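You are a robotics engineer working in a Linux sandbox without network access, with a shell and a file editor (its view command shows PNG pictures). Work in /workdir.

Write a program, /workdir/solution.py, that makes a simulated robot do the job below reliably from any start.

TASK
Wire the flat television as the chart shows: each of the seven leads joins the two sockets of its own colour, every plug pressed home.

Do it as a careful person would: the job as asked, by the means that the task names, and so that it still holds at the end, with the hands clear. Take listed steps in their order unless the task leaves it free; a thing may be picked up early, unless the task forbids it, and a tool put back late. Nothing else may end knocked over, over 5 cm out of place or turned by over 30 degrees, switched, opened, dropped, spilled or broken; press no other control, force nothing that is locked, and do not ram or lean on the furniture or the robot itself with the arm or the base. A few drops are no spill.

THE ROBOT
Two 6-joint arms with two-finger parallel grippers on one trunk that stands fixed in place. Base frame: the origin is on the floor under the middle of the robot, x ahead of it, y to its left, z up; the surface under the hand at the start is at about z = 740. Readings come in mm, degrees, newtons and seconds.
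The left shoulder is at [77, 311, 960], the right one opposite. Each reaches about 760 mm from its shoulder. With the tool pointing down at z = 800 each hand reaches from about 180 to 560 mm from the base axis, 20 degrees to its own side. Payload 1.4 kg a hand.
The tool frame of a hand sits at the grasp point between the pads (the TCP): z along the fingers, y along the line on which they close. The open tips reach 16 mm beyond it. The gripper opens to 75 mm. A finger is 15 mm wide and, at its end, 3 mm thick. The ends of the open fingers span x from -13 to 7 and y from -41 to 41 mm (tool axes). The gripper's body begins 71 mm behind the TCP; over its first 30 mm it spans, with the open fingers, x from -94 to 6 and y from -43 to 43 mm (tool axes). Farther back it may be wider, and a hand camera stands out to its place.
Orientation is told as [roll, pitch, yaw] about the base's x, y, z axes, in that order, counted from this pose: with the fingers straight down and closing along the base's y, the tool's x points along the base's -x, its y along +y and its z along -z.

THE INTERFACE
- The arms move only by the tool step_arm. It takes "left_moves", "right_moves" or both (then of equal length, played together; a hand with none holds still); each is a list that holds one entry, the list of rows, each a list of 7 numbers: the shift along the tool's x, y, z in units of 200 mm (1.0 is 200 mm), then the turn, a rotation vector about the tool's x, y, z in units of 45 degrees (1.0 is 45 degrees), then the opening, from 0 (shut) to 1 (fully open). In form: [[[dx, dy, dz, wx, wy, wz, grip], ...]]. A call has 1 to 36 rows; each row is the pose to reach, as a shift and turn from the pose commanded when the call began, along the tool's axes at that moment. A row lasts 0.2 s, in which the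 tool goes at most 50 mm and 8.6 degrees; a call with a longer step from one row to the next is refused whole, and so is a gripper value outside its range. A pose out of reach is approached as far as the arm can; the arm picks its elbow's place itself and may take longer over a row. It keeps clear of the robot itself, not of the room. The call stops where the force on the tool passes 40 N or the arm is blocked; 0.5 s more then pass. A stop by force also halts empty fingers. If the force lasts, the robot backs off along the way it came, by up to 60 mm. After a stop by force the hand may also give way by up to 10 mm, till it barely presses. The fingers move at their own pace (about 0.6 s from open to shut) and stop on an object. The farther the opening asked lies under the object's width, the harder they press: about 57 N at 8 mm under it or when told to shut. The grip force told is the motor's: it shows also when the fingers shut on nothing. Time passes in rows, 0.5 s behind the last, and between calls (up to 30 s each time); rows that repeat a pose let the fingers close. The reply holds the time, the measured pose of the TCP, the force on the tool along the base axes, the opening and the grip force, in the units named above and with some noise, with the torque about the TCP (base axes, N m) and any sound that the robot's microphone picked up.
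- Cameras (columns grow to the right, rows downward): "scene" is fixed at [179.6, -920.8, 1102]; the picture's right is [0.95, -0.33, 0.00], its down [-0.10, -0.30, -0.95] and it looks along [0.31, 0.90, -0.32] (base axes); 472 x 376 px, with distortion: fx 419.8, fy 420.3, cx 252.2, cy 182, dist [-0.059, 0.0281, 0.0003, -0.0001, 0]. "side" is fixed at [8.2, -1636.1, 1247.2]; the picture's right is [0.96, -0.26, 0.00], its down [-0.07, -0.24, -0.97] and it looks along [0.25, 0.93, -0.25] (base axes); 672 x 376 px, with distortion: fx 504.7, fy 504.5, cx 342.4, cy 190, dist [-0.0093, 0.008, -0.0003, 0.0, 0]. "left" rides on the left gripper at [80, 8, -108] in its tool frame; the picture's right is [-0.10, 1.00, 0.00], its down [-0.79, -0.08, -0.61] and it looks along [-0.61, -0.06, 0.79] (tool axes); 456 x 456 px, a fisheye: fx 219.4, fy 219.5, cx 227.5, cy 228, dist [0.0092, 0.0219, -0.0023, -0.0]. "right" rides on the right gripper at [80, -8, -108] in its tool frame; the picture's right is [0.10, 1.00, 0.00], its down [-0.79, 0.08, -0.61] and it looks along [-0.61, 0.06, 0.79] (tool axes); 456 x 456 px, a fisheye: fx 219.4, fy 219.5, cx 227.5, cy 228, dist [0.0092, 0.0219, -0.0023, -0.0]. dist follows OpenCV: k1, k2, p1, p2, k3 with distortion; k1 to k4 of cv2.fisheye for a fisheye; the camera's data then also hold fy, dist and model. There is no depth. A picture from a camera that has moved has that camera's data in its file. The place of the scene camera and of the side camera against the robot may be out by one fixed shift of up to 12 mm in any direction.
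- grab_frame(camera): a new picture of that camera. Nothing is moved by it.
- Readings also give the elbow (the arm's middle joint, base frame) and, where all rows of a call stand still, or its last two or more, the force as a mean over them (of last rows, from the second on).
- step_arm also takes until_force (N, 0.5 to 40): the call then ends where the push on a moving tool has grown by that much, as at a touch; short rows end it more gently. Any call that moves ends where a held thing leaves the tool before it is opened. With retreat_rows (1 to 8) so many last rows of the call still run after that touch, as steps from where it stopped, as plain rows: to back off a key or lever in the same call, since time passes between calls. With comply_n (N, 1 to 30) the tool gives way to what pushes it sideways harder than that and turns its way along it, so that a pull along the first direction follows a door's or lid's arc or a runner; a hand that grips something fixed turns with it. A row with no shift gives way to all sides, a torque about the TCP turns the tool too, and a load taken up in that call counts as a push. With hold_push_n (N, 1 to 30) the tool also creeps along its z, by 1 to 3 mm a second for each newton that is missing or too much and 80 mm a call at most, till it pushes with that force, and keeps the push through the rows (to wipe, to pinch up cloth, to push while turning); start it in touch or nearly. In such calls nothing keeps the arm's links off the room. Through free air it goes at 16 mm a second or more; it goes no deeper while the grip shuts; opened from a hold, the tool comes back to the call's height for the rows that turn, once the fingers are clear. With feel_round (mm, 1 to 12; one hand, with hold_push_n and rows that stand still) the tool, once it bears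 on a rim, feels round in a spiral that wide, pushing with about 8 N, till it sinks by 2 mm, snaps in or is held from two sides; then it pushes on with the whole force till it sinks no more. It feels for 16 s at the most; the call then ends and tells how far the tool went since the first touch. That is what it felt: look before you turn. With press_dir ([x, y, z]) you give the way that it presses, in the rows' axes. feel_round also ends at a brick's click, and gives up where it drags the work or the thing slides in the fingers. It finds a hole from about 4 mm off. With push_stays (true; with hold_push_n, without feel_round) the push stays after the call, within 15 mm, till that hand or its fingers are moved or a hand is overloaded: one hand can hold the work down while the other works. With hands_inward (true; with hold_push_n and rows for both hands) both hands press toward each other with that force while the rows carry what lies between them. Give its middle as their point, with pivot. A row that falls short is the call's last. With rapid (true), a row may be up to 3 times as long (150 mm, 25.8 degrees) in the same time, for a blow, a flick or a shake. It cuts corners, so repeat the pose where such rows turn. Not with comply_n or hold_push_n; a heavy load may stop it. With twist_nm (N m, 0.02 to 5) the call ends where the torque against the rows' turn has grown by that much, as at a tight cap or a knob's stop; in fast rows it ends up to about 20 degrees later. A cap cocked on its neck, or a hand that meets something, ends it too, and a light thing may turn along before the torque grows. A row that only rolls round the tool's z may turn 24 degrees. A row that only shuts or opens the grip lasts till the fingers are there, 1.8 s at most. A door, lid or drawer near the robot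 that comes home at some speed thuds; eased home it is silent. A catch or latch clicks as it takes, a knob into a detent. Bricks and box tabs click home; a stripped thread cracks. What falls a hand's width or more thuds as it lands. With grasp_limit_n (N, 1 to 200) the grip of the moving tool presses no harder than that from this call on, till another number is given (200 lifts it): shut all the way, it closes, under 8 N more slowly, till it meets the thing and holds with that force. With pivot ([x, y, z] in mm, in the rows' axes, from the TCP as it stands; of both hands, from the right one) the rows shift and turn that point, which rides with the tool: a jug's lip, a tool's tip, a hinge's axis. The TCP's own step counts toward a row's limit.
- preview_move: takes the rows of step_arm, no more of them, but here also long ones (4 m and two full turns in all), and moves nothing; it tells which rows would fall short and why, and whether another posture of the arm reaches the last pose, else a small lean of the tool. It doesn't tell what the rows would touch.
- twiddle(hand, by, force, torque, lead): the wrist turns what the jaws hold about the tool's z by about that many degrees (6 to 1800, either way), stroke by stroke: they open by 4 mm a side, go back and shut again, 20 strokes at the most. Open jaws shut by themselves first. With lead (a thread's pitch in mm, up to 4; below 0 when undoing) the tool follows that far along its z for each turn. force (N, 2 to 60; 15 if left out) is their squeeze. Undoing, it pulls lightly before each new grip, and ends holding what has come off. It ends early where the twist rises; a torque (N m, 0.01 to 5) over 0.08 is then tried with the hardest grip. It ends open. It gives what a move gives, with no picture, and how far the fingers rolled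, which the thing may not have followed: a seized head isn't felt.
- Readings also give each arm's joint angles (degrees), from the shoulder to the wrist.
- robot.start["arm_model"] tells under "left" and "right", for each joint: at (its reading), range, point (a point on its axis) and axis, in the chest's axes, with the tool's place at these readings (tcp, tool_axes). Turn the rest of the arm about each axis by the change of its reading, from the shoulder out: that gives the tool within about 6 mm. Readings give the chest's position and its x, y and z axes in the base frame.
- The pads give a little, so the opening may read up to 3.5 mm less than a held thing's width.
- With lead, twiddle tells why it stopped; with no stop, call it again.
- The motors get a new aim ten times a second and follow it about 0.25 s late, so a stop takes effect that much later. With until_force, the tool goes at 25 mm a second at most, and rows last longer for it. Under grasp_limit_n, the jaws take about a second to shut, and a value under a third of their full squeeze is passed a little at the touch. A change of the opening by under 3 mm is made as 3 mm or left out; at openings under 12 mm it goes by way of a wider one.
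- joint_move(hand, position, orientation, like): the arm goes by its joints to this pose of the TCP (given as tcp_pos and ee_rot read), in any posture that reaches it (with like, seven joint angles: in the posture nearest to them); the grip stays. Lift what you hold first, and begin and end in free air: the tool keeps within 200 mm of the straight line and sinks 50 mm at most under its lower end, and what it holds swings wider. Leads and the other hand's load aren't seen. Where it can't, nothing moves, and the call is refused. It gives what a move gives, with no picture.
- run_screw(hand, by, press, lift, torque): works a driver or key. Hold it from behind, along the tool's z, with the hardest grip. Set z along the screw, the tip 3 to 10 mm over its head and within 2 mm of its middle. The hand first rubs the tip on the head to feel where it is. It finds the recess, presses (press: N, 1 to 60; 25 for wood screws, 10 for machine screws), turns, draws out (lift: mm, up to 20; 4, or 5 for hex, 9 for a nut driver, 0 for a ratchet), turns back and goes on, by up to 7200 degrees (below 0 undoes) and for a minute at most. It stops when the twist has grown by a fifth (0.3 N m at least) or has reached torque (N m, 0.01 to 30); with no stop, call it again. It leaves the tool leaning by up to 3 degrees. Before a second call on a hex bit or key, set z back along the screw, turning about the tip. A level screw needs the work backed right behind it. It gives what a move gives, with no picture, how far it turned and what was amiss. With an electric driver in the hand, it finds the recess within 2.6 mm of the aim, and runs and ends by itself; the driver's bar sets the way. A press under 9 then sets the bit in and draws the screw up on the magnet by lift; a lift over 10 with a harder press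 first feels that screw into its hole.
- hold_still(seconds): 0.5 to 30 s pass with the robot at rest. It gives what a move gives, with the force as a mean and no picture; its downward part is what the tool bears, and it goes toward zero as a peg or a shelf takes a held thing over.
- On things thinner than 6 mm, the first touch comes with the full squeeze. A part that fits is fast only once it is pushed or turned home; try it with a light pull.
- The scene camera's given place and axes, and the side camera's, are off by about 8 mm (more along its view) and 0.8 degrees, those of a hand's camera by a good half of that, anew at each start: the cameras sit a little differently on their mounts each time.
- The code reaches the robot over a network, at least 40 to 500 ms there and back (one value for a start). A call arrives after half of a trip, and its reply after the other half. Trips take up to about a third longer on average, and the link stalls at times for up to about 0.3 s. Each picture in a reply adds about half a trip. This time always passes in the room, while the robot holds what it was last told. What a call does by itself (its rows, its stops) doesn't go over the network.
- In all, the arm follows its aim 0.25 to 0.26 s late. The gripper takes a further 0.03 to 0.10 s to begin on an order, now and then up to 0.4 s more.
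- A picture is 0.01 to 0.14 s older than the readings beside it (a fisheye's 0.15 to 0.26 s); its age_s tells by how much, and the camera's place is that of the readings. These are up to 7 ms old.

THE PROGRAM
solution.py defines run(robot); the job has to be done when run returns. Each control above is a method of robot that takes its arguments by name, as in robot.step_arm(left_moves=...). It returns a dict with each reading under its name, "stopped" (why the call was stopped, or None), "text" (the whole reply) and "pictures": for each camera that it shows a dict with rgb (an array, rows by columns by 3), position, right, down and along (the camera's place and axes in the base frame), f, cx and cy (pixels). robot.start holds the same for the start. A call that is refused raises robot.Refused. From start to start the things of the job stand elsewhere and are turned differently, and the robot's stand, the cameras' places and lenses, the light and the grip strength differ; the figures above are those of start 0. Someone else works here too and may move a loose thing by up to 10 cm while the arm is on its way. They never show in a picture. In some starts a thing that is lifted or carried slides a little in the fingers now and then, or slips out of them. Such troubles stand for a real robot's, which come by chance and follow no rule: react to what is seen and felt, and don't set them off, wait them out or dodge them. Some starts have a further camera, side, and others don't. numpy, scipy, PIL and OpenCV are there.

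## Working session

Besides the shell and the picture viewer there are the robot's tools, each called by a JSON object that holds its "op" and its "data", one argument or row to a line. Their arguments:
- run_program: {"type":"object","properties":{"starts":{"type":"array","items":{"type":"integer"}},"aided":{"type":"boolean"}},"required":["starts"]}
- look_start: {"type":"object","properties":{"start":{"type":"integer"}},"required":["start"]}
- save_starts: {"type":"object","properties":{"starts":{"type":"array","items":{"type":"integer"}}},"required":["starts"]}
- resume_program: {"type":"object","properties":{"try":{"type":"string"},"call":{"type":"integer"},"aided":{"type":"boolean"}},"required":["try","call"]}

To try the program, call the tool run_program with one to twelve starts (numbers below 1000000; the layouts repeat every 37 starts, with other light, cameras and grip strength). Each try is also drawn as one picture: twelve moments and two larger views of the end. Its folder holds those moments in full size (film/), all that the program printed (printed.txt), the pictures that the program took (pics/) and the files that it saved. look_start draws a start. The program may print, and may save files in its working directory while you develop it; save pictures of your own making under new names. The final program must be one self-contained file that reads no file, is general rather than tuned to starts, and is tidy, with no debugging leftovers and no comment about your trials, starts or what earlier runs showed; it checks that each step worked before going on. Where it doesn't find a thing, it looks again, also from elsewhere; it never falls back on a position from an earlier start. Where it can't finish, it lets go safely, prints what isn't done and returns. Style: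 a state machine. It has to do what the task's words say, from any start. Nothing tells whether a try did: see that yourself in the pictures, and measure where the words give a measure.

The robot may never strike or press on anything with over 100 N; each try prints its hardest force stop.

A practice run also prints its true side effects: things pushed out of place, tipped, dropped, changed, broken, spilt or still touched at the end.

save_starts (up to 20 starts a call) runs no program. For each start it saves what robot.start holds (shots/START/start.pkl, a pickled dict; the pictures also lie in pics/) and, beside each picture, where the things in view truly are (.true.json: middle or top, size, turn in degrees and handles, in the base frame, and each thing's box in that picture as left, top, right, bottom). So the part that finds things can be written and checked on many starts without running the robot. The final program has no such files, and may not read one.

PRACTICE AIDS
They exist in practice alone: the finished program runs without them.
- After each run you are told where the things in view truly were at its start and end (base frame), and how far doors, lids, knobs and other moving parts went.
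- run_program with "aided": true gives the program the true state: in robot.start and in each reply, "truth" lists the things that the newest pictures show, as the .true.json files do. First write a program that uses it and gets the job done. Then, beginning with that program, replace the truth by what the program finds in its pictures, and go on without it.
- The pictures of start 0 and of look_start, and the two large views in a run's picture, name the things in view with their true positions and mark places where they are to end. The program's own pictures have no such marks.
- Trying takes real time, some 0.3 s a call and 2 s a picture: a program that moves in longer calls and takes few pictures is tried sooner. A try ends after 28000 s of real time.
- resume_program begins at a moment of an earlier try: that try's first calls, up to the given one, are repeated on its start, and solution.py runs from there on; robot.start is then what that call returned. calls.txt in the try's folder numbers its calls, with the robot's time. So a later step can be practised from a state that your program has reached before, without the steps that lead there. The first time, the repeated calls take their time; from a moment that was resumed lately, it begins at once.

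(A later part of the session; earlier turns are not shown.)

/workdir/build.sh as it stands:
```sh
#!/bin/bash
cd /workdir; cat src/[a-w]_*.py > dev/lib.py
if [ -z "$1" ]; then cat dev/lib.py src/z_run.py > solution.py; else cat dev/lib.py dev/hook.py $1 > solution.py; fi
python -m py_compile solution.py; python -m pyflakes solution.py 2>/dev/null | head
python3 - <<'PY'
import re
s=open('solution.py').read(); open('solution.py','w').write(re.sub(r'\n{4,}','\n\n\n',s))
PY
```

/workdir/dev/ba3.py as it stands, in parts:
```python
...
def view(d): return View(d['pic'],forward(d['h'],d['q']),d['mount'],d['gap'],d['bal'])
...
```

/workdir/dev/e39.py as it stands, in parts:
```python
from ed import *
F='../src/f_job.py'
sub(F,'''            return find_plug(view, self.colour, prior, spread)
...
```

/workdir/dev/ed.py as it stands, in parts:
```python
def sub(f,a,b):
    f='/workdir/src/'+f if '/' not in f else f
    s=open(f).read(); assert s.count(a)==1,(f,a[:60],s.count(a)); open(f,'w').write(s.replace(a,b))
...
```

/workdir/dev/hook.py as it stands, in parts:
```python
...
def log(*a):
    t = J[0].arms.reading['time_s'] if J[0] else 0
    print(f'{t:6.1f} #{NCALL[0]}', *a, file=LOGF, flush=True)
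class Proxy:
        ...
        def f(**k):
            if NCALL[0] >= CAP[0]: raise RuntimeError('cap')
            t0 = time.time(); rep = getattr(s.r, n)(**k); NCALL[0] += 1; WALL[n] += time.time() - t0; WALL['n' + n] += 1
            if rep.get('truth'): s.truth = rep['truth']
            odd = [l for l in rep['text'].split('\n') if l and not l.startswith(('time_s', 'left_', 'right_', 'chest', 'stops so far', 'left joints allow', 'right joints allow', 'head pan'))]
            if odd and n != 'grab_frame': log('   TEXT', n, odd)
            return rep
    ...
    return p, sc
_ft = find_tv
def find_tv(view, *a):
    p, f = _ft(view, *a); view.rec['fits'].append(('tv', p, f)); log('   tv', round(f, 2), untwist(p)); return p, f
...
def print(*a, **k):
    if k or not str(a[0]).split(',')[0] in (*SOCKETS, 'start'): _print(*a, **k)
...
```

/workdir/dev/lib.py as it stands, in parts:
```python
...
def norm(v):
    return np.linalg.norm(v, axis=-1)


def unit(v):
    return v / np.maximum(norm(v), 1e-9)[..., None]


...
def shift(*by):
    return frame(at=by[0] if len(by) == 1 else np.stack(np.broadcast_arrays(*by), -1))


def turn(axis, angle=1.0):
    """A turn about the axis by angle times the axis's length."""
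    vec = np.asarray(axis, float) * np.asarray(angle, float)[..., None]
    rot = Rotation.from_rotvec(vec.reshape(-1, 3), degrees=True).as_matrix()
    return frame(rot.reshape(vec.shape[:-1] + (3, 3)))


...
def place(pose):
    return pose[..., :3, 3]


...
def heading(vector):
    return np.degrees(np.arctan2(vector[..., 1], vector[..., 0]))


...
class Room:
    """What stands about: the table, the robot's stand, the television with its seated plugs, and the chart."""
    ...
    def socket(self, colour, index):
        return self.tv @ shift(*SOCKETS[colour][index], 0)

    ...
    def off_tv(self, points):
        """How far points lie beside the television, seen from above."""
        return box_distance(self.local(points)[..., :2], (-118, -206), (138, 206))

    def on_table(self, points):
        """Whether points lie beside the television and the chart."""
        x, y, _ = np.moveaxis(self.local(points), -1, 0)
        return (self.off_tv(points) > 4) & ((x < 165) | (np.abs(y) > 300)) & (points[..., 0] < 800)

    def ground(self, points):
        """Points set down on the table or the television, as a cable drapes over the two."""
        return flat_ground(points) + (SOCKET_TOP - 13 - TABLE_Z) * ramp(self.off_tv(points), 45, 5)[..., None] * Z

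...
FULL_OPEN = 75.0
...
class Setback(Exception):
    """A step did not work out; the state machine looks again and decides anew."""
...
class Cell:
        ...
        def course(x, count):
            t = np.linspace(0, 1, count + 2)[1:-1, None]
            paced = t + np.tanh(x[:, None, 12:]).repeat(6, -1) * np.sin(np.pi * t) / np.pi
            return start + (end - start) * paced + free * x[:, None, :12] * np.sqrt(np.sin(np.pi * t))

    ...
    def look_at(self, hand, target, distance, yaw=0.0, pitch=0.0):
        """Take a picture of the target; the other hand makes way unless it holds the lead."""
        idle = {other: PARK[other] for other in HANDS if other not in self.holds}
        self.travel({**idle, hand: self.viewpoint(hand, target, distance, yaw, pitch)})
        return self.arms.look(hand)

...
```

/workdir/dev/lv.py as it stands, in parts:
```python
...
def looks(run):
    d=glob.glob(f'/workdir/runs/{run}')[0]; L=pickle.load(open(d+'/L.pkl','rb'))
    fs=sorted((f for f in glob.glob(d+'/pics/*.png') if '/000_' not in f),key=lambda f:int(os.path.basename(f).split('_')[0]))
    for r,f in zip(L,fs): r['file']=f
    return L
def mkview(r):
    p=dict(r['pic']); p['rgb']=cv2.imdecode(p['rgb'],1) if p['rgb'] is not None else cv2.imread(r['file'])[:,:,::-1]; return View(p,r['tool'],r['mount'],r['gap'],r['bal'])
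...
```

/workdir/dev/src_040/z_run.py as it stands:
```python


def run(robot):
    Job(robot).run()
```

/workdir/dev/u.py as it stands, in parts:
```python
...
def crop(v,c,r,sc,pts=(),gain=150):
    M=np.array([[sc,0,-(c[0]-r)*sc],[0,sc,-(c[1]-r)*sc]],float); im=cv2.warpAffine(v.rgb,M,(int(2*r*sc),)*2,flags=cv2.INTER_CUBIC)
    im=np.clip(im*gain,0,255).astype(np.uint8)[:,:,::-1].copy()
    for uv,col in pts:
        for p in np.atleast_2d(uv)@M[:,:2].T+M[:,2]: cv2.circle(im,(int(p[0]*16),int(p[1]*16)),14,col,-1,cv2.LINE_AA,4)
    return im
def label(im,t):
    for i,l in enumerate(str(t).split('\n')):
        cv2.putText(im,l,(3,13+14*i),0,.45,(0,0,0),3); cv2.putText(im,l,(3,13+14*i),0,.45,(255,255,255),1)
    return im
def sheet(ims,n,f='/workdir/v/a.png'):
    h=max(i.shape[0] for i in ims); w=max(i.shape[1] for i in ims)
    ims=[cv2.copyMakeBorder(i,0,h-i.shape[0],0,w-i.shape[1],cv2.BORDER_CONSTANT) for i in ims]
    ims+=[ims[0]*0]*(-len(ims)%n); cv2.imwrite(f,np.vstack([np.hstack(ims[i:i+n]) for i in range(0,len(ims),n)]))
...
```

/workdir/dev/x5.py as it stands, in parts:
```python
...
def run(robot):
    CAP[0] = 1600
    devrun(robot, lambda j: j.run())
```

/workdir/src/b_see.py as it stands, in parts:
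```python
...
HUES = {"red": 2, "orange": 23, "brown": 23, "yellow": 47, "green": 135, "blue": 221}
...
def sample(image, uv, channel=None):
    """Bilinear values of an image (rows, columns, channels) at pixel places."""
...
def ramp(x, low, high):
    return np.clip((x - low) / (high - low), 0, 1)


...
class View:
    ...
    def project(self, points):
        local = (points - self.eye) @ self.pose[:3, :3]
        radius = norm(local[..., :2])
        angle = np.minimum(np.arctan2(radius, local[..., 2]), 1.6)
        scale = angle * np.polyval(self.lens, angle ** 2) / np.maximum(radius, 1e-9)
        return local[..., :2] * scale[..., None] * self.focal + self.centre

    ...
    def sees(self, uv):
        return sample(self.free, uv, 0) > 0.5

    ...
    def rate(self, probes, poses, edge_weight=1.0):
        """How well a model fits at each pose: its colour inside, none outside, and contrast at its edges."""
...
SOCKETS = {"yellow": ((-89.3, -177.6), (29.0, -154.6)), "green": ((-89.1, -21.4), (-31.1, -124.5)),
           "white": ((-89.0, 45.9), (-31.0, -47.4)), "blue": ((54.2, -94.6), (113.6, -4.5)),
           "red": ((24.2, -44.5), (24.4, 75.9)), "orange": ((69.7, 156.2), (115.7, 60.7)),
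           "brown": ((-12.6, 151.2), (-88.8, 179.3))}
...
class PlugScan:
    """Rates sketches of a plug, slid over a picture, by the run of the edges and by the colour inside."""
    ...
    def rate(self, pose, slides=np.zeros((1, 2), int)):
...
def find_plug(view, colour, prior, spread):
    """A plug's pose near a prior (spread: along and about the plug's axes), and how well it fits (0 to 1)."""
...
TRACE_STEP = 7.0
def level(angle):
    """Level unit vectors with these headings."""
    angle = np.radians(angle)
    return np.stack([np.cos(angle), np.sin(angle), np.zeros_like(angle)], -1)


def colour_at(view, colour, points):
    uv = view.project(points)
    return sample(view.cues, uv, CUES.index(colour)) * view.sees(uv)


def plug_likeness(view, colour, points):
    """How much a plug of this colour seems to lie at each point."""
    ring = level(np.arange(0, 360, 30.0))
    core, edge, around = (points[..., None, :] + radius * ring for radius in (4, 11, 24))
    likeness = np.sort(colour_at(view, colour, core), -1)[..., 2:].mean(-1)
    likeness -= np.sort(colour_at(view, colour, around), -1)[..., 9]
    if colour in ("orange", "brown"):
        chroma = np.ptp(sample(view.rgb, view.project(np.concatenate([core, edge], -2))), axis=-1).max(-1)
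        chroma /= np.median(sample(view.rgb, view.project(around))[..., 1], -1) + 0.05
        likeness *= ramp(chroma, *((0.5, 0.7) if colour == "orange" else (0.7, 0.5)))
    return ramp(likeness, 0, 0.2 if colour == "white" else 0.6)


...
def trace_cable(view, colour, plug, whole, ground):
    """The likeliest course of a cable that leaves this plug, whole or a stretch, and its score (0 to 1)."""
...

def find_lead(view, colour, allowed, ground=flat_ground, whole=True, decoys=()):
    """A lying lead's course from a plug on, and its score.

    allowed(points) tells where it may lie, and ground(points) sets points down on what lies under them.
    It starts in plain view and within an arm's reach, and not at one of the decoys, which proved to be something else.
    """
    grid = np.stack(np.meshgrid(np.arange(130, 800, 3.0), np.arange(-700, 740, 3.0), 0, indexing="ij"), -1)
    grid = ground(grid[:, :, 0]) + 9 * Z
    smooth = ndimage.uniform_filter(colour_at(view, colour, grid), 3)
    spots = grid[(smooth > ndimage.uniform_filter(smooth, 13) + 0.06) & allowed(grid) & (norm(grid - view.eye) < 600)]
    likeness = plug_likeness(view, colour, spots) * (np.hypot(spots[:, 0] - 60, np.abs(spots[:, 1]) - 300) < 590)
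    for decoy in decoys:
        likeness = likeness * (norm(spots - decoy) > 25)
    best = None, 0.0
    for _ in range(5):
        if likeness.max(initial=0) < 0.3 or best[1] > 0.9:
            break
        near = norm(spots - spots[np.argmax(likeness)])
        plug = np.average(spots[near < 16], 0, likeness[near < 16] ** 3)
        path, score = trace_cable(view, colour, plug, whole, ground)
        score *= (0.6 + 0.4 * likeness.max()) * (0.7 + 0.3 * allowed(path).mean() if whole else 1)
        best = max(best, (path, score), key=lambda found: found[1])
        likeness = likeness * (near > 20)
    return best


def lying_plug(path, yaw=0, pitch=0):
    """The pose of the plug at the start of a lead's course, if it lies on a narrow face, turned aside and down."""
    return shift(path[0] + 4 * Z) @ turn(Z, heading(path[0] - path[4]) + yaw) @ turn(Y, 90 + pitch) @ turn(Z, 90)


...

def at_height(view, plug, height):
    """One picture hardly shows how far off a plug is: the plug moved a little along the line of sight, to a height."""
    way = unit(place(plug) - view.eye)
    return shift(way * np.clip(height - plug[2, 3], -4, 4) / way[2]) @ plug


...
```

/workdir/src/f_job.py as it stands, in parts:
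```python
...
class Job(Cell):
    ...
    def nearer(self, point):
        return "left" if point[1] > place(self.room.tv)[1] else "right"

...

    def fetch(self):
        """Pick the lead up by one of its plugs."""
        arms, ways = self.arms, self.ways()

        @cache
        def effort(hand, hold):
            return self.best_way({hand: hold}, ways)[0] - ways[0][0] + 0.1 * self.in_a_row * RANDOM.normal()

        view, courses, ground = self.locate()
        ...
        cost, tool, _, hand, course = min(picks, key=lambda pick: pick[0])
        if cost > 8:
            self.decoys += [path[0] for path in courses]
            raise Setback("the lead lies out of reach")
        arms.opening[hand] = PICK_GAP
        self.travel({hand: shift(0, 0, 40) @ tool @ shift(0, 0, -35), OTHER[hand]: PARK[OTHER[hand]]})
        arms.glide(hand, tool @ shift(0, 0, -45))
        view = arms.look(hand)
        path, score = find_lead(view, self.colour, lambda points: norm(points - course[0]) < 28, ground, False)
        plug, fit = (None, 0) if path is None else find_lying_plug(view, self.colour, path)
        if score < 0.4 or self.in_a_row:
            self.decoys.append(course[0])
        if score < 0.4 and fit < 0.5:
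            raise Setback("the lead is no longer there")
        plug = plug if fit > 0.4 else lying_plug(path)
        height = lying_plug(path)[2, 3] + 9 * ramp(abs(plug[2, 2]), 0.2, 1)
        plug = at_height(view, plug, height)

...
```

View /workdir/v/a.png

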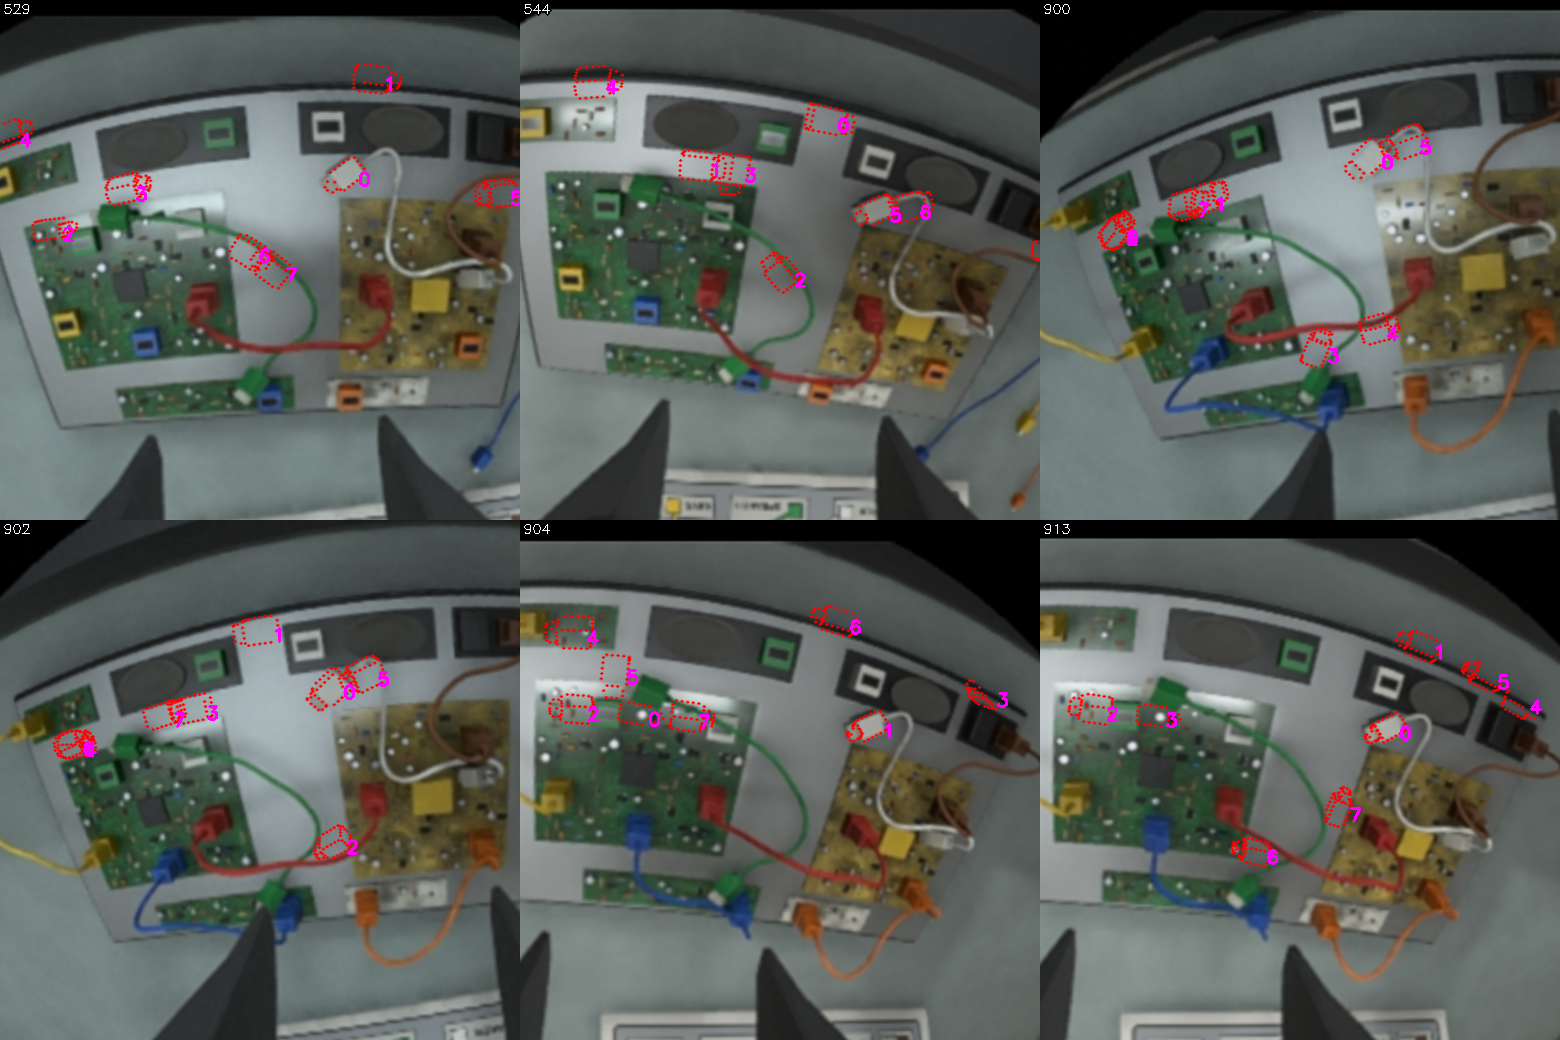

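```bash
cd /workdir/dev && cp -r ../src src_042 && python - <<'E'
from ed import sub
s=open('../src/b_see.py').read()
a=s.index('def find_lead('); b=s.index('def lying_plug(')
s=s[:a]+'''def lying_spots(view, allowed, ground, decoys):
    """A grid of places for a lying plug, and which of them are allowed, near enough and not by one of the decoys."""
    grid = np.stack(np.meshgrid(np.arange(130, 800, 3.0), np.arange(-700, 740, 3.0), 0, indexing="ij"), -1)
    grid = ground(grid[:, :, 0]) + 9 * Z
    near = (norm(grid - view.eye) < 600) & (np.hypot(grid[..., 0] - 60, np.abs(grid[..., 1]) - 300) < 590)
    return grid, np.all([allowed(grid), near, *(norm(grid - decoy) > 25 for decoy in decoys)], 0)


def find_lead(view, colour, allowed, ground=flat_ground, decoys=(), whole=True):
    """A lying lead's course from a plug on, and its score.

    allowed(points) tells where it may lie, ground(points) sets points down on what lies under them, and the decoys are
    places that proved to be something else.
    """
    grid, possible = lying_spots(view, allowed, ground, decoys)
    smooth = ndimage.uniform_filter(colour_at(view, colour, grid), 3)
    spots = grid[possible & (smooth > ndimage.uniform_filter(smooth, 13) + 0.06)]
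    likeness, best = plug_likeness(view, colour, spots), (None, 0.0)
    for _ in range(5):
        if likeness.max(initial=0) < 0.3 or best[1] > 0.9:
            break
        near = norm(spots - spots[np.argmax(likeness)])
        plug = np.average(spots[near < 16], 0, likeness[near < 16] ** 3)
        path, score = trace_cable(view, colour, plug, whole, ground)
        score *= (0.6 + 0.4 * likeness.max()) * (0.5 + 0.5 * allowed(path).mean() if whole else 1)
        best = max(best, (path, score), key=lambda found: found[1])
        likeness = likeness * (near > 20)
    return best


def find_loose_plug(view, colour, allowed, ground, decoys=()):
    """The same for a lead that has curled up or hardly shows on its ground: its plug is sought by its shape."""
    grid, possible = lying_spots(view, allowed, ground, decoys)
    spots = grid[possible & view.sees(view.project(grid)) & (norm(grid - view.eye) < 420)]
    tiles, scan, sketches = (spots[:, :2] // 70) @ [100, 1], PlugScan(view, colour), []
    for points in (spots[tiles == tile] for tile in np.unique(tiles)):
        middle = points.mean(0)
        slides = np.round(view.project(points) - view.project(middle)).astype(int)
        rots = np.array([turn(Z, yaw) @ turn(Y, 90) @ turn(Z, roll) for yaw in range(0, 360, 12) for roll in (0, 90)])
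        scores = np.array([scan.rate(shift(middle) @ rot, slides) for rot in rots])
        which, where = np.unravel_index(scores.argmax(), scores.shape)
        sketches.append((scores.max(), shift(points[where]) @ rots[which]))
    sketches.sort(key=lambda sketch: -sketch[0])
    fits = [find_plug(view, colour, pose, (3.5, 3.5, 3.5, 10, 10, 30)) for _, pose in sketches[:8]]
    if not fits:
        return None, 0.0
    plug, fit = max(fits, key=lambda found: found[1])
    start = ground(place(at_height(view, plug, ground(place(plug))[2] + 9, 30))) + 4 * Z
    return start - np.outer(np.arange(13) * TRACE_STEP, level(heading(plug[:3, 2]))), 2.5 * (fit - 0.25)


'''+s[b:]
open('../src/b_see.py','w').write(s)
sub('../src/b_see.py','''def at_height(view, plug, height):
    """One picture hardly shows how far off a plug is: the plug moved a little along the line of sight, to a height."""
    way = unit(place(plug) - view.eye)
    return shift(way * np.clip(height - plug[2, 3], -4, 4) / way[2]) @ plug
''','''def at_height(view, plug, height, most=4):
    """One picture hardly shows how far off a plug is: the plug moved along the line of sight, towards a height."""
    way = unit(place(plug) - view.eye)
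    return shift(way * np.clip(height - plug[2, 3], -most, most) / way[2]) @ plug
''')
E
cd .. && ./build.sh dev/x5.py && cd dev && cat > w3.py <<'E'
from lv import *
import re
from multiprocessing import Pool
def job(run):
    L=looks(run); out=[]; seen=set(); fallen=set(); prev=None; cnt={}
    for r in L:
        if r['state']=='fetch' and prev and (prev['state']!='fetch' or prev['colour']!=r['colour']) and r['colour'] in seen: fallen.add(r['colour'])
        if r['state'] in('take_hanging','take_over','seat') or r['state']=='fetch' and r['gap']<18: seen.add(r['colour'])
        if r['state']=='fetch' and prev and prev['state']=='fetch' and prev['colour']==r['colour'] and prev['gap']<18: fallen.add(r['colour'])
        prev=r
        if r['state']!='fetch' or r['colour'] not in fallen or r['gap']<60: continue
        col=r['colour']; cnt[col]=cnt.get(col,0)+1
        if cnt[col]>3: continue
        v=mkview(r); room=Room(); room.tv=r['tv']
        alike=[place(room.socket(n,i)) for n,i in product(SOCKETS,(0,1)) if HUES.get(n)==HUES.get(col)]
        def anywhere(points): return (norm(points[..., None, :] - alike).min(-1) > 17) & (room.on_table(points) | (room.off_tv(points) < 40))
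        t=time.time(); p,s=find_loose_plug(v,col,anywhere,room.ground); t=time.time()-t
        T=[np.array(x['centre']) for x in r['truth'] or [] if x['name']==col+' plug']
        old=max([f[3] for f in r['fits'] if f[0]=='lead'])
        im=label(crop(v,v.project(p[0]),30,2.6,[(v.project(p[:6]),(0,0,255))],130),f"{run[:3]}{run[9:]} {r['n']}\n{col[:3]} {s:.2f} e{min([norm((x-p[0])[:2]) for x in T]+[999]):.0f}") if p is not None else None
        out.append((im,t))
    return out
if __name__=='__main__':
    runs=[os.path.basename(d) for d in sorted(glob.glob('/workdir/runs/0[34]*')) if os.path.exists(d+'/L.pkl') and os.path.basename(d)>='032']
    O=sum(Pool(2).map(job,runs),[]); print(len(O),np.mean([t for _,t in O])); sheet([im for im,_ in O if im is not None][:60],10)
E
time python w3.py
```

```text
39 3.3157344231238732
real	1m13.713s
user	2m10.540s
sys	0m0.734s
```

View /workdir/v/a.png

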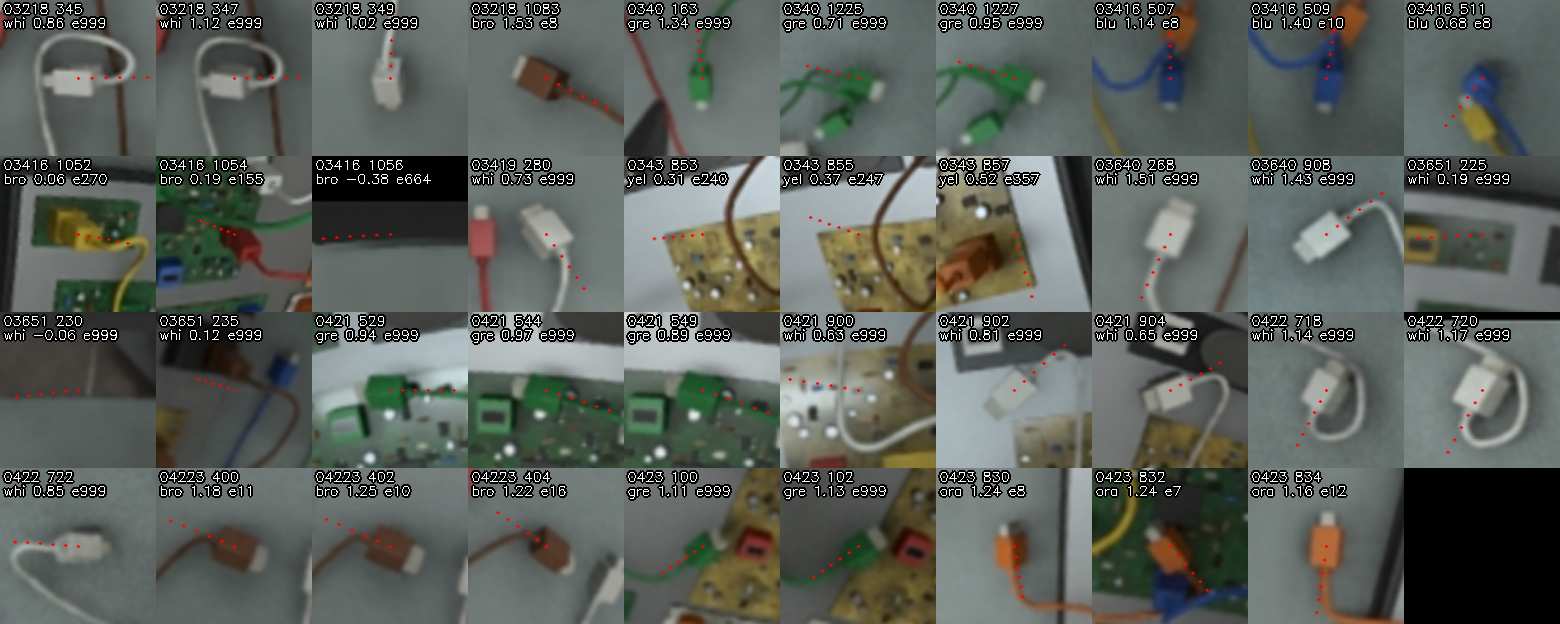

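```bash
cd /workdir/dev && python - <<'E'
from ed import sub
sub('../src/b_see.py','''def plug_likeness(view, colour, points):
    """How much a plug of this colour seems to lie at each point."""
    ring = level(np.arange(0, 360, 30.0))
    core, edge, around = (points[..., None, :] + radius * ring for radius in (4, 11, 24))
    likeness = np.sort(colour_at(view, colour, core), -1)[..., 2:].mean(-1)
    likeness -= np.sort(colour_at(view, colour, around), -1)[..., 9]
    if colour in ("orange", "brown"):
        chroma = np.ptp(sample(view.rgb, view.project(np.concatenate([core, edge], -2))), axis=-1).max(-1)
        chroma /= np.median(sample(view.rgb, view.project(around))[..., 1], -1) + 0.05
        likeness *= ramp(chroma, *((0.5, 0.7) if colour == "orange" else (0.7, 0.5)))
    return ramp(likeness, 0, 0.2 if colour == "white" else 0.6)
''','''def rings(points, *radii):
    """Twelve points round each point at each radius."""
    return points[..., None, :] + np.vstack([radius * level(np.arange(0, 360, 30.0)) for radius in radii])


def shade_likeness(view, colour, points):
    """Orange and brown share their hue: how much a plug at each point is of the one that is sought."""
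    if colour not in ("orange", "brown"):
        return 1
    chroma = np.ptp(sample(view.rgb, view.project(rings(points, 4, 11))), axis=-1).max(-1)
    chroma /= np.median(sample(view.rgb, view.project(rings(points, 24)))[..., 1], -1) + 0.05
    return ramp(chroma, *((0.5, 0.7) if colour == "orange" else (0.7, 0.5)))


def plug_likeness(view, colour, points):
    """How much a plug of this colour seems to lie at each point."""
    core, around = (np.sort(colour_at(view, colour, rings(points, radius)), -1) for radius in (4, 24))
    likeness = (core[..., 2:].mean(-1) - around[..., 9]) * shade_likeness(view, colour, points)
    return ramp(likeness, 0, 0.2 if colour == "white" else 0.6)
''')
sub('../src/b_see.py','''    sketches.sort(key=lambda sketch: -sketch[0])
    fits = [find_plug(view, colour, pose, (3.5, 3.5, 3.5, 10, 10, 30)) for _, pose in sketches[:8]]
    if not fits:
        return None, 0.0
    plug, fit = max(fits, key=lambda found: found[1])
    start = ground(place(at_height(view, plug, ground(place(plug))[2] + 9, 30))) + 4 * Z
    return start - np.outer(np.arange(13) * TRACE_STEP, level(heading(plug[:3, 2]))), 2.5 * (fit - 0.25)
''','''    best = None, 0.0
    for _, sketch in sorted(sketches, key=lambda sketch: -sketch[0])[:8]:
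        plug, fit = find_plug(view, colour, sketch, (3.5, 3.5, 3.5, 10, 10, 30))
        start = place(at_height(view, plug, sketch[2, 3], 30))
        path = start - 5 * Z - np.outer(np.arange(13) * TRACE_STEP, level(heading(plug[:3, 2])))
        score = 2.5 * (fit - 0.25) * (0.3 + 0.7 * shade_likeness(view, colour, start))
        best = max(best, (path, score), key=lambda found: found[1])
    return best
''')
s=open('../src/f_job.py').read()
a=s.index('        def anywhere(points):'); b=s.index('    def fetch(self):')
s=s[:a]+'''        def on_tv(points):
            """The sockets are left out, since they look like plugs of their colour."""
            return (room.off_tv(points) < 5) & (norm(points[..., None, :] - alike).min(-1) > 17)

        for count, spot in enumerate(spots):
            hand, searches = self.nearer(spot), [(find_lead, room.on_table, flat_ground)]
            if room.off_tv(spot) < (60 if fallen else -20) and colour != "white":
                searches.append((find_lead, lambda points: on_tv(points) | room.on_table(points), room.ground))
            if fallen:
                searches += [(find_loose_plug, room.on_table, flat_ground), (find_loose_plug, on_tv, room.ground)]
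            self.arms.opening[hand] = FULL_OPEN
            view = self.look_at(hand, room.ground(spot), 320)
            for find, allowed, ground in searches:
                if find == find_lead or best[0] < 0.8:
                    path, score = find(view, colour, allowed, ground, self.decoys)
                    if score > best[0]:
                        best = score, view, [path, path[::-1]] if find == find_lead else [path], ground
            if best[0] > max(0.74 - 0.04 * count, 0.5):
                break
        if best[0] < 0.35:
            self.decoys.clear()
            self.fallen.add(colour)
            raise Setback("the lead was not found")
        self.lies[colour] = best[2][0].mean(0)
        return best[1:]

'''+s[b:]
open('../src/f_job.py','w').write(s)
sub('../src/f_job.py','''        path, score = find_lead(view, self.colour, lambda points: norm(points - course[0]) < 28, ground, False)
''','''        find = find_loose_plug if self.colour in self.fallen else partial(find_lead, whole=False)
        path, score = find(view, self.colour, lambda points: norm(points - course[0]) < 28, ground)
''')
sub('hook.py','''_ft = find_tv
''','''_flp = find_loose_plug
def find_loose_plug(view, colour, *a, **k):
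    global find_plug
    keep, find_plug = find_plug, _fp
    try: p, sc = _flp(view, colour, *a, **k)
    finally: find_plug = keep
    view.rec['fits'].append(('lead', colour, p, sc))
    if sc > .2: log('   loose', colour, round(sc, 2), p[0], p[-1])
    return p, sc
_ft = find_tv
''')
E
cd .. && ./build.sh dev/x5.py && cd dev && cat > w4.py <<'E'
from lv import *
from multiprocessing import Pool
def job(run):
    L=looks(run); out=[]; done=set()
    for r in L:
        F=[f for f in r['fits'] if f[0]=='lead']
        if r['state']!='fetch' or r['colour'] in done or not F: continue
        done.add(r['colour']); room=Room(); room.tv=r['tv']; v=mkview(r)
        p,s=find_lead(v,r['colour'],room.on_table)
        out.append((run,r['n'],r['colour'],F[0][3],s,room.on_table(p).mean() if p is not None else 0, min(norm(p[0]-F[0][2][i]) for i in (0,-1)) if p is not None and F[0][2] is not None else -1))
    return out
if __name__=='__main__':
    runs=[os.path.basename(d) for d in sorted(glob.glob('/workdir/runs/0[34]*')) if os.path.exists(d+'/L.pkl') and os.path.basename(d)[:3] in('036','040','042')]
    O=sum(Pool(2).map(job,runs),[]); print(len(O))
    for o in O:
        if o[4]<0.72 or abs(o[3]-o[4])>.04 or o[6]>15: print(o[:3],np.round(o[3:],2))
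E
python w4.py
```

```text
210
('036_start37', 246, 'white') [0.87 0.83 0.77 0.  ]
('036_start37', 725, 'brown') [0.69 0.55 0.22 0.  ]
('036_start48', 731, 'brown') [0.78 0.7  0.56 0.  ]
('036_start51', 188, 'white') [0.77 0.7  0.6  0.  ]
('036_start52', 34, 'blue') [0.9  0.85 0.74 0.  ]
('036_start52', 562, 'yellow') [0.82 0.72 0.49 0.  ]
('036_start55', 274, 'blue') [0.86 0.78 0.57 0.  ]
('040_start51', 199, 'white') [0.75 0.69 0.6  0.  ]
('040_start85', 742, 'brown') [0.79 0.7  0.53 0.  ]
('040_start88', 182, 'white') [0.84 0.76 0.6  0.  ]
('042_start23', 610, 'white') [0.78 0.69 0.51 0.  ]Traceback (most recent call last):
  File "<stdin>", line 83, in <module>
  File "/workdir/dev/ed.py", line 3, in sub
    s=open(f).read(); assert s.count(a)==1,(f,a[:60],s.count(a)); open(f,'w').write(s.replace(a,b))
      ~~~~^^^
FileNotFoundError: [Errno 2] No such file or directory: '/workdir/src/hook.py'
```

```bash
cd /workdir/dev && cat ed.py; grep -n "LookupError" ../src/f_job.py hook.py | cut -c1-120; python - <<'E'
from ed import sub
sub('/workdir/src/b_see.py','(0.5 + 0.5 * allowed(path).mean() if whole else 1)','(0.7 + 0.3 * allowed(path).mean() if whole else 1)')
sub('/workdir/dev/hook.py','''_ft = find_tv
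''','''_flp = find_loose_plug
def find_loose_plug(view, colour, *a, **k):
    global find_plug
    keep, find_plug = find_plug, _fp
    try: p, sc = _flp(view, colour, *a, **k)
    finally: find_plug = keep
    view.rec['fits'].append(('lead', colour, p, sc))
    if sc > .2: log('   loose', colour, round(sc, 2), p[0], p[-1])
    return p, sc
_ft = find_tv
''')
E
cd .. && sed -n '/def locate/,/def spot/p' src/f_job.py
```

```text
def sub(f,a,b):
    f='/workdir/src/'+f if '/' not in f else f
    s=open(f).read(); assert s.count(a)==1,(f,a[:60],s.count(a)); open(f,'w').write(s.replace(a,b))
def between(f,a,b,new):
    f='/workdir/src/'+f if '/' not in f else f
    s=open(f).read(); assert s.count(a)==1,(f,a[:60],s.count(a)); i=s.index(a); j=s.index(b,i) if b else len(s); open(f,'w').write(s[:i]+new+s[j:])
../src/f_job.py:40:            except (Setback, self.arms.robot.Refused, ArithmeticError, LookupError, ValueError) as se
hook.py:56:        except (ArithmeticError, LookupError, ValueError) as e:
    def locate(self):
        """Find the lead at hand; returns a view of it, its courses from each plug on, and the ground under it."""
        room, colour, fallen, best = self.room, self.colour, self.colour in self.fallen, (0.0,)
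        beside = [flat_ground(np.array([x, place(room.tv)[1] + side * y, 0]))
                  for y in (300, 480) for x in (290, 500) for side in (1, -1)]
        spots = [*beside, *put(room.tv, [(0, 90, 0), (0, -90, 0)])]
        if colour in self.lies:
            spots = sorted([self.lies[colour] - 30 * X, *spots], key=lambda spot: norm(spot - self.lies[colour]))
        if not fallen:
            spots.sort(key=lambda spot: room.off_tv(spot) < -20)
        alike = [place(room.socket(name, index))
                 for name, index in product(SOCKETS, (0, 1)) if HUES.get(name) == HUES.get(colour)]

        def on_tv(points):
            """The sockets are left out, since they look like plugs of their colour."""
            return (room.off_tv(points) < 5) & (norm(points[..., None, :] - alike).min(-1) > 17)

        for count, spot in enumerate(spots):
            hand, searches = self.nearer(spot), [(find_lead, room.on_table, flat_ground)]
            if room.off_tv(spot) < (60 if fallen else -20) and colour != "white":
                searches.append((find_lead, lambda points: on_tv(points) | room.on_table(points), room.ground))
            if fallen:
                searches += [(find_loose_plug, room.on_table, flat_ground), (find_loose_plug, on_tv, room.ground)]
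            self.arms.opening[hand] = FULL_OPEN
            view = self.look_at(hand, room.ground(spot), 320)
            for find, allowed, ground in searches:
                if find == find_lead or best[0] < 0.8:
                    path, score = find(view, colour, allowed, ground, self.decoys)
                    if score > best[0]:
                        best = score, view, [path, path[::-1]] if find == find_lead else [path], ground
            if best[0] > max(0.74 - 0.04 * count, 0.5):
                break
        if best[0] < 0.35:
            self.decoys.clear()
            self.fallen.add(colour)
            raise Setback("the lead was not found")
        self.lies[colour] = best[2][0].mean(0)
        return best[1:]

    def fetch(self):
        """Pick the lead up by one of its plugs."""
        arms, ways = self.arms, self.ways()

        @cache
        def effort(hand, hold):
            return self.best_way({hand: hold}, ways)[0] - ways[0][0] + 0.1 * self.in_a_row * RANDOM.normal()

        view, courses, ground = self.locate()
        picks = [(*self.plan_pick(hand, view, lying_plug(path), False, effort), hand, path)
                 for path in courses for hand in HANDS]
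        cost, tool, _, hand, course = min(picks, key=lambda pick: pick[0])
        if cost > 8:
            self.decoys += [path[0] for path in courses]
            raise Setback("the lead lies out of reach")
        arms.opening[hand] = PICK_GAP
        self.travel({hand: shift(0, 0, 40) @ tool @ shift(0, 0, -35), OTHER[hand]: PARK[OTHER[hand]]})
        arms.glide(hand, tool @ shift(0, 0, -45))
        view = arms.look(hand)
        find = find_loose_plug if self.colour in self.fallen else partial(find_lead, whole=False)
        path, score = find(view, self.colour, lambda points: norm(points - course[0]) < 28, ground)
        plug, fit = (None, 0) if path is None else find_lying_plug(view, self.colour, path)
        if score < 0.4 or self.in_a_row:
            self.decoys.append(course[0])
        if score < 0.4 and fit < 0.5:
            raise Setback("the lead is no longer there")
        plug = plug if fit > 0.4 else lying_plug(path)
        height = lying_plug(path)[2, 3] + 9 * ramp(abs(plug[2, 2]), 0.2, 1)
        plug = at_height(view, plug, height)

        def see(plug, _):
            view = arms.look(hand)
            seen = self.spot(view, plug, (5, 5, 4, 2, 2, 4))
            return None if seen is None else at_height(view, seen, height)

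        _, tool, self.wanted = self.plan_pick(hand, view, plug, abs(plug[2, 0]) > 1.13 * abs(plug[2, 1]), effort)
        self.take(hand, plug, tool, see)
        arms.glide(hand, shift(0, 0, 30) @ arms.tool(hand), step=12)
        self.decoys = []
        over = place(tool) + (course[-1] - course[0]) * [0.55, 0.55, 0] + 285 * Z

        def rate(x):
            lifted = shift(over + x[:, :3]) @ attitude(heading(-tool[:3, 0]), x[:, 3])
            return self.room.strain(Posture.at(hand, lifted, 13)) + np.square(x / [200, 200, 60, 150]).sum(-1), lifted

        self.travel({hand: best_of(rate, [np.zeros(4)], np.array([50, 50, 15, 20.0]), 100)[1]}, load=False)
        self.check_grasp(hand)
        return self.decide

    # ---- taking a plug

    def spot(self, view, plug, *spreads, plane=None):
```

```bash
cd /workdir && ls && wc -l src/*.py && cat build.sh && cat dev/x7.py && ls runs | tail -20
```

```text
__pycache__
build.sh
dev
l2.sh
lg.sh
log.txt
pics
runs
shots
sm.py
solution.py
src
start0
up.py
v
   148 src/a_base.py
   739 src/b_see.py
   384 src/c_plan.py
   156 src/d_move.py
   283 src/e_cell.py
   681 src/f_job.py
     4 src/z_run.py
  2395 total
#!/bin/bash
cd /workdir; cat src/[a-w]_*.py > dev/lib.py
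if [ -z "$1" ]; then cat dev/lib.py src/z_run.py > solution.py; else cat dev/lib.py dev/hook.py $1 > solution.py; fi
python -m py_compile solution.py; python -m pyflakes solution.py 2>/dev/null | head
python3 - <<'PY'
import re
s=open('solution.py').read(); open('solution.py','w').write(re.sub(r'\n{4,}','\n\n\n',s))
PY
# chaos tests: by layout
CH = np.random.default_rng(5); MODE = [None]; COUNT = Counter()
_play2 = Arms.play
def play2(s, rows, *a):
    _play2(s, rows, *a)
    j = J[0]
    if not j.order or STATE[0] in ('recover', 'release', 'finish', 'lay_down'): return
    if MODE[0] == 'stop' and CH.random() < 0.022:
        log('CHAOS stop'); raise Setback('chaos')
    if MODE[0] == 'drop' and j.holds and CH.random() < 0.02 and COUNT['drop'] < 7:
        h = list(j.holds)[CH.integers(len(j.holds))]
        if s.opening[h] == 0 and place(s.tool(h))[0] > 260 and not (STATE[0] == 'seat' and s.snapped):
            COUNT['drop'] += 1; log('CHAOS drop', h)
            s.opening[h] = 30; _play2(s, {h: [s.aim[h]] * 6}); s.opening[h] = 0; _play2(s, {h: [s.aim[h]] * 6})
            if s.gap(h) < 5: raise Setback('a move was stopped (chaos: left the tool)')
Arms.play = play2
def run(robot):
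    CAP[0] = 1800
    mine = {(t['name'][:3], int(t['centre'][0]), int(t['centre'][1])) for t in robot.start.get('truth') or []}
    k = layout(robot)
    if len(mine & set(LAYOUTS[k])) >= 4: MODE[0] = ('stop', 'drop')[k % 2]; globals()['CH'] = np.random.default_rng(k)
    log('MODE', MODE[0], k)
    devrun(robot, lambda j: j.run())
040_start91
040_start93
041_start20
041_start21
041_start22
041_start23
041_start24
041_start25
041_start26
041_start27
041_start28
041_start29
041_start30
041_start31
042_start1
042_start2
042_start23
042_start25
042_start3
042_start4
```

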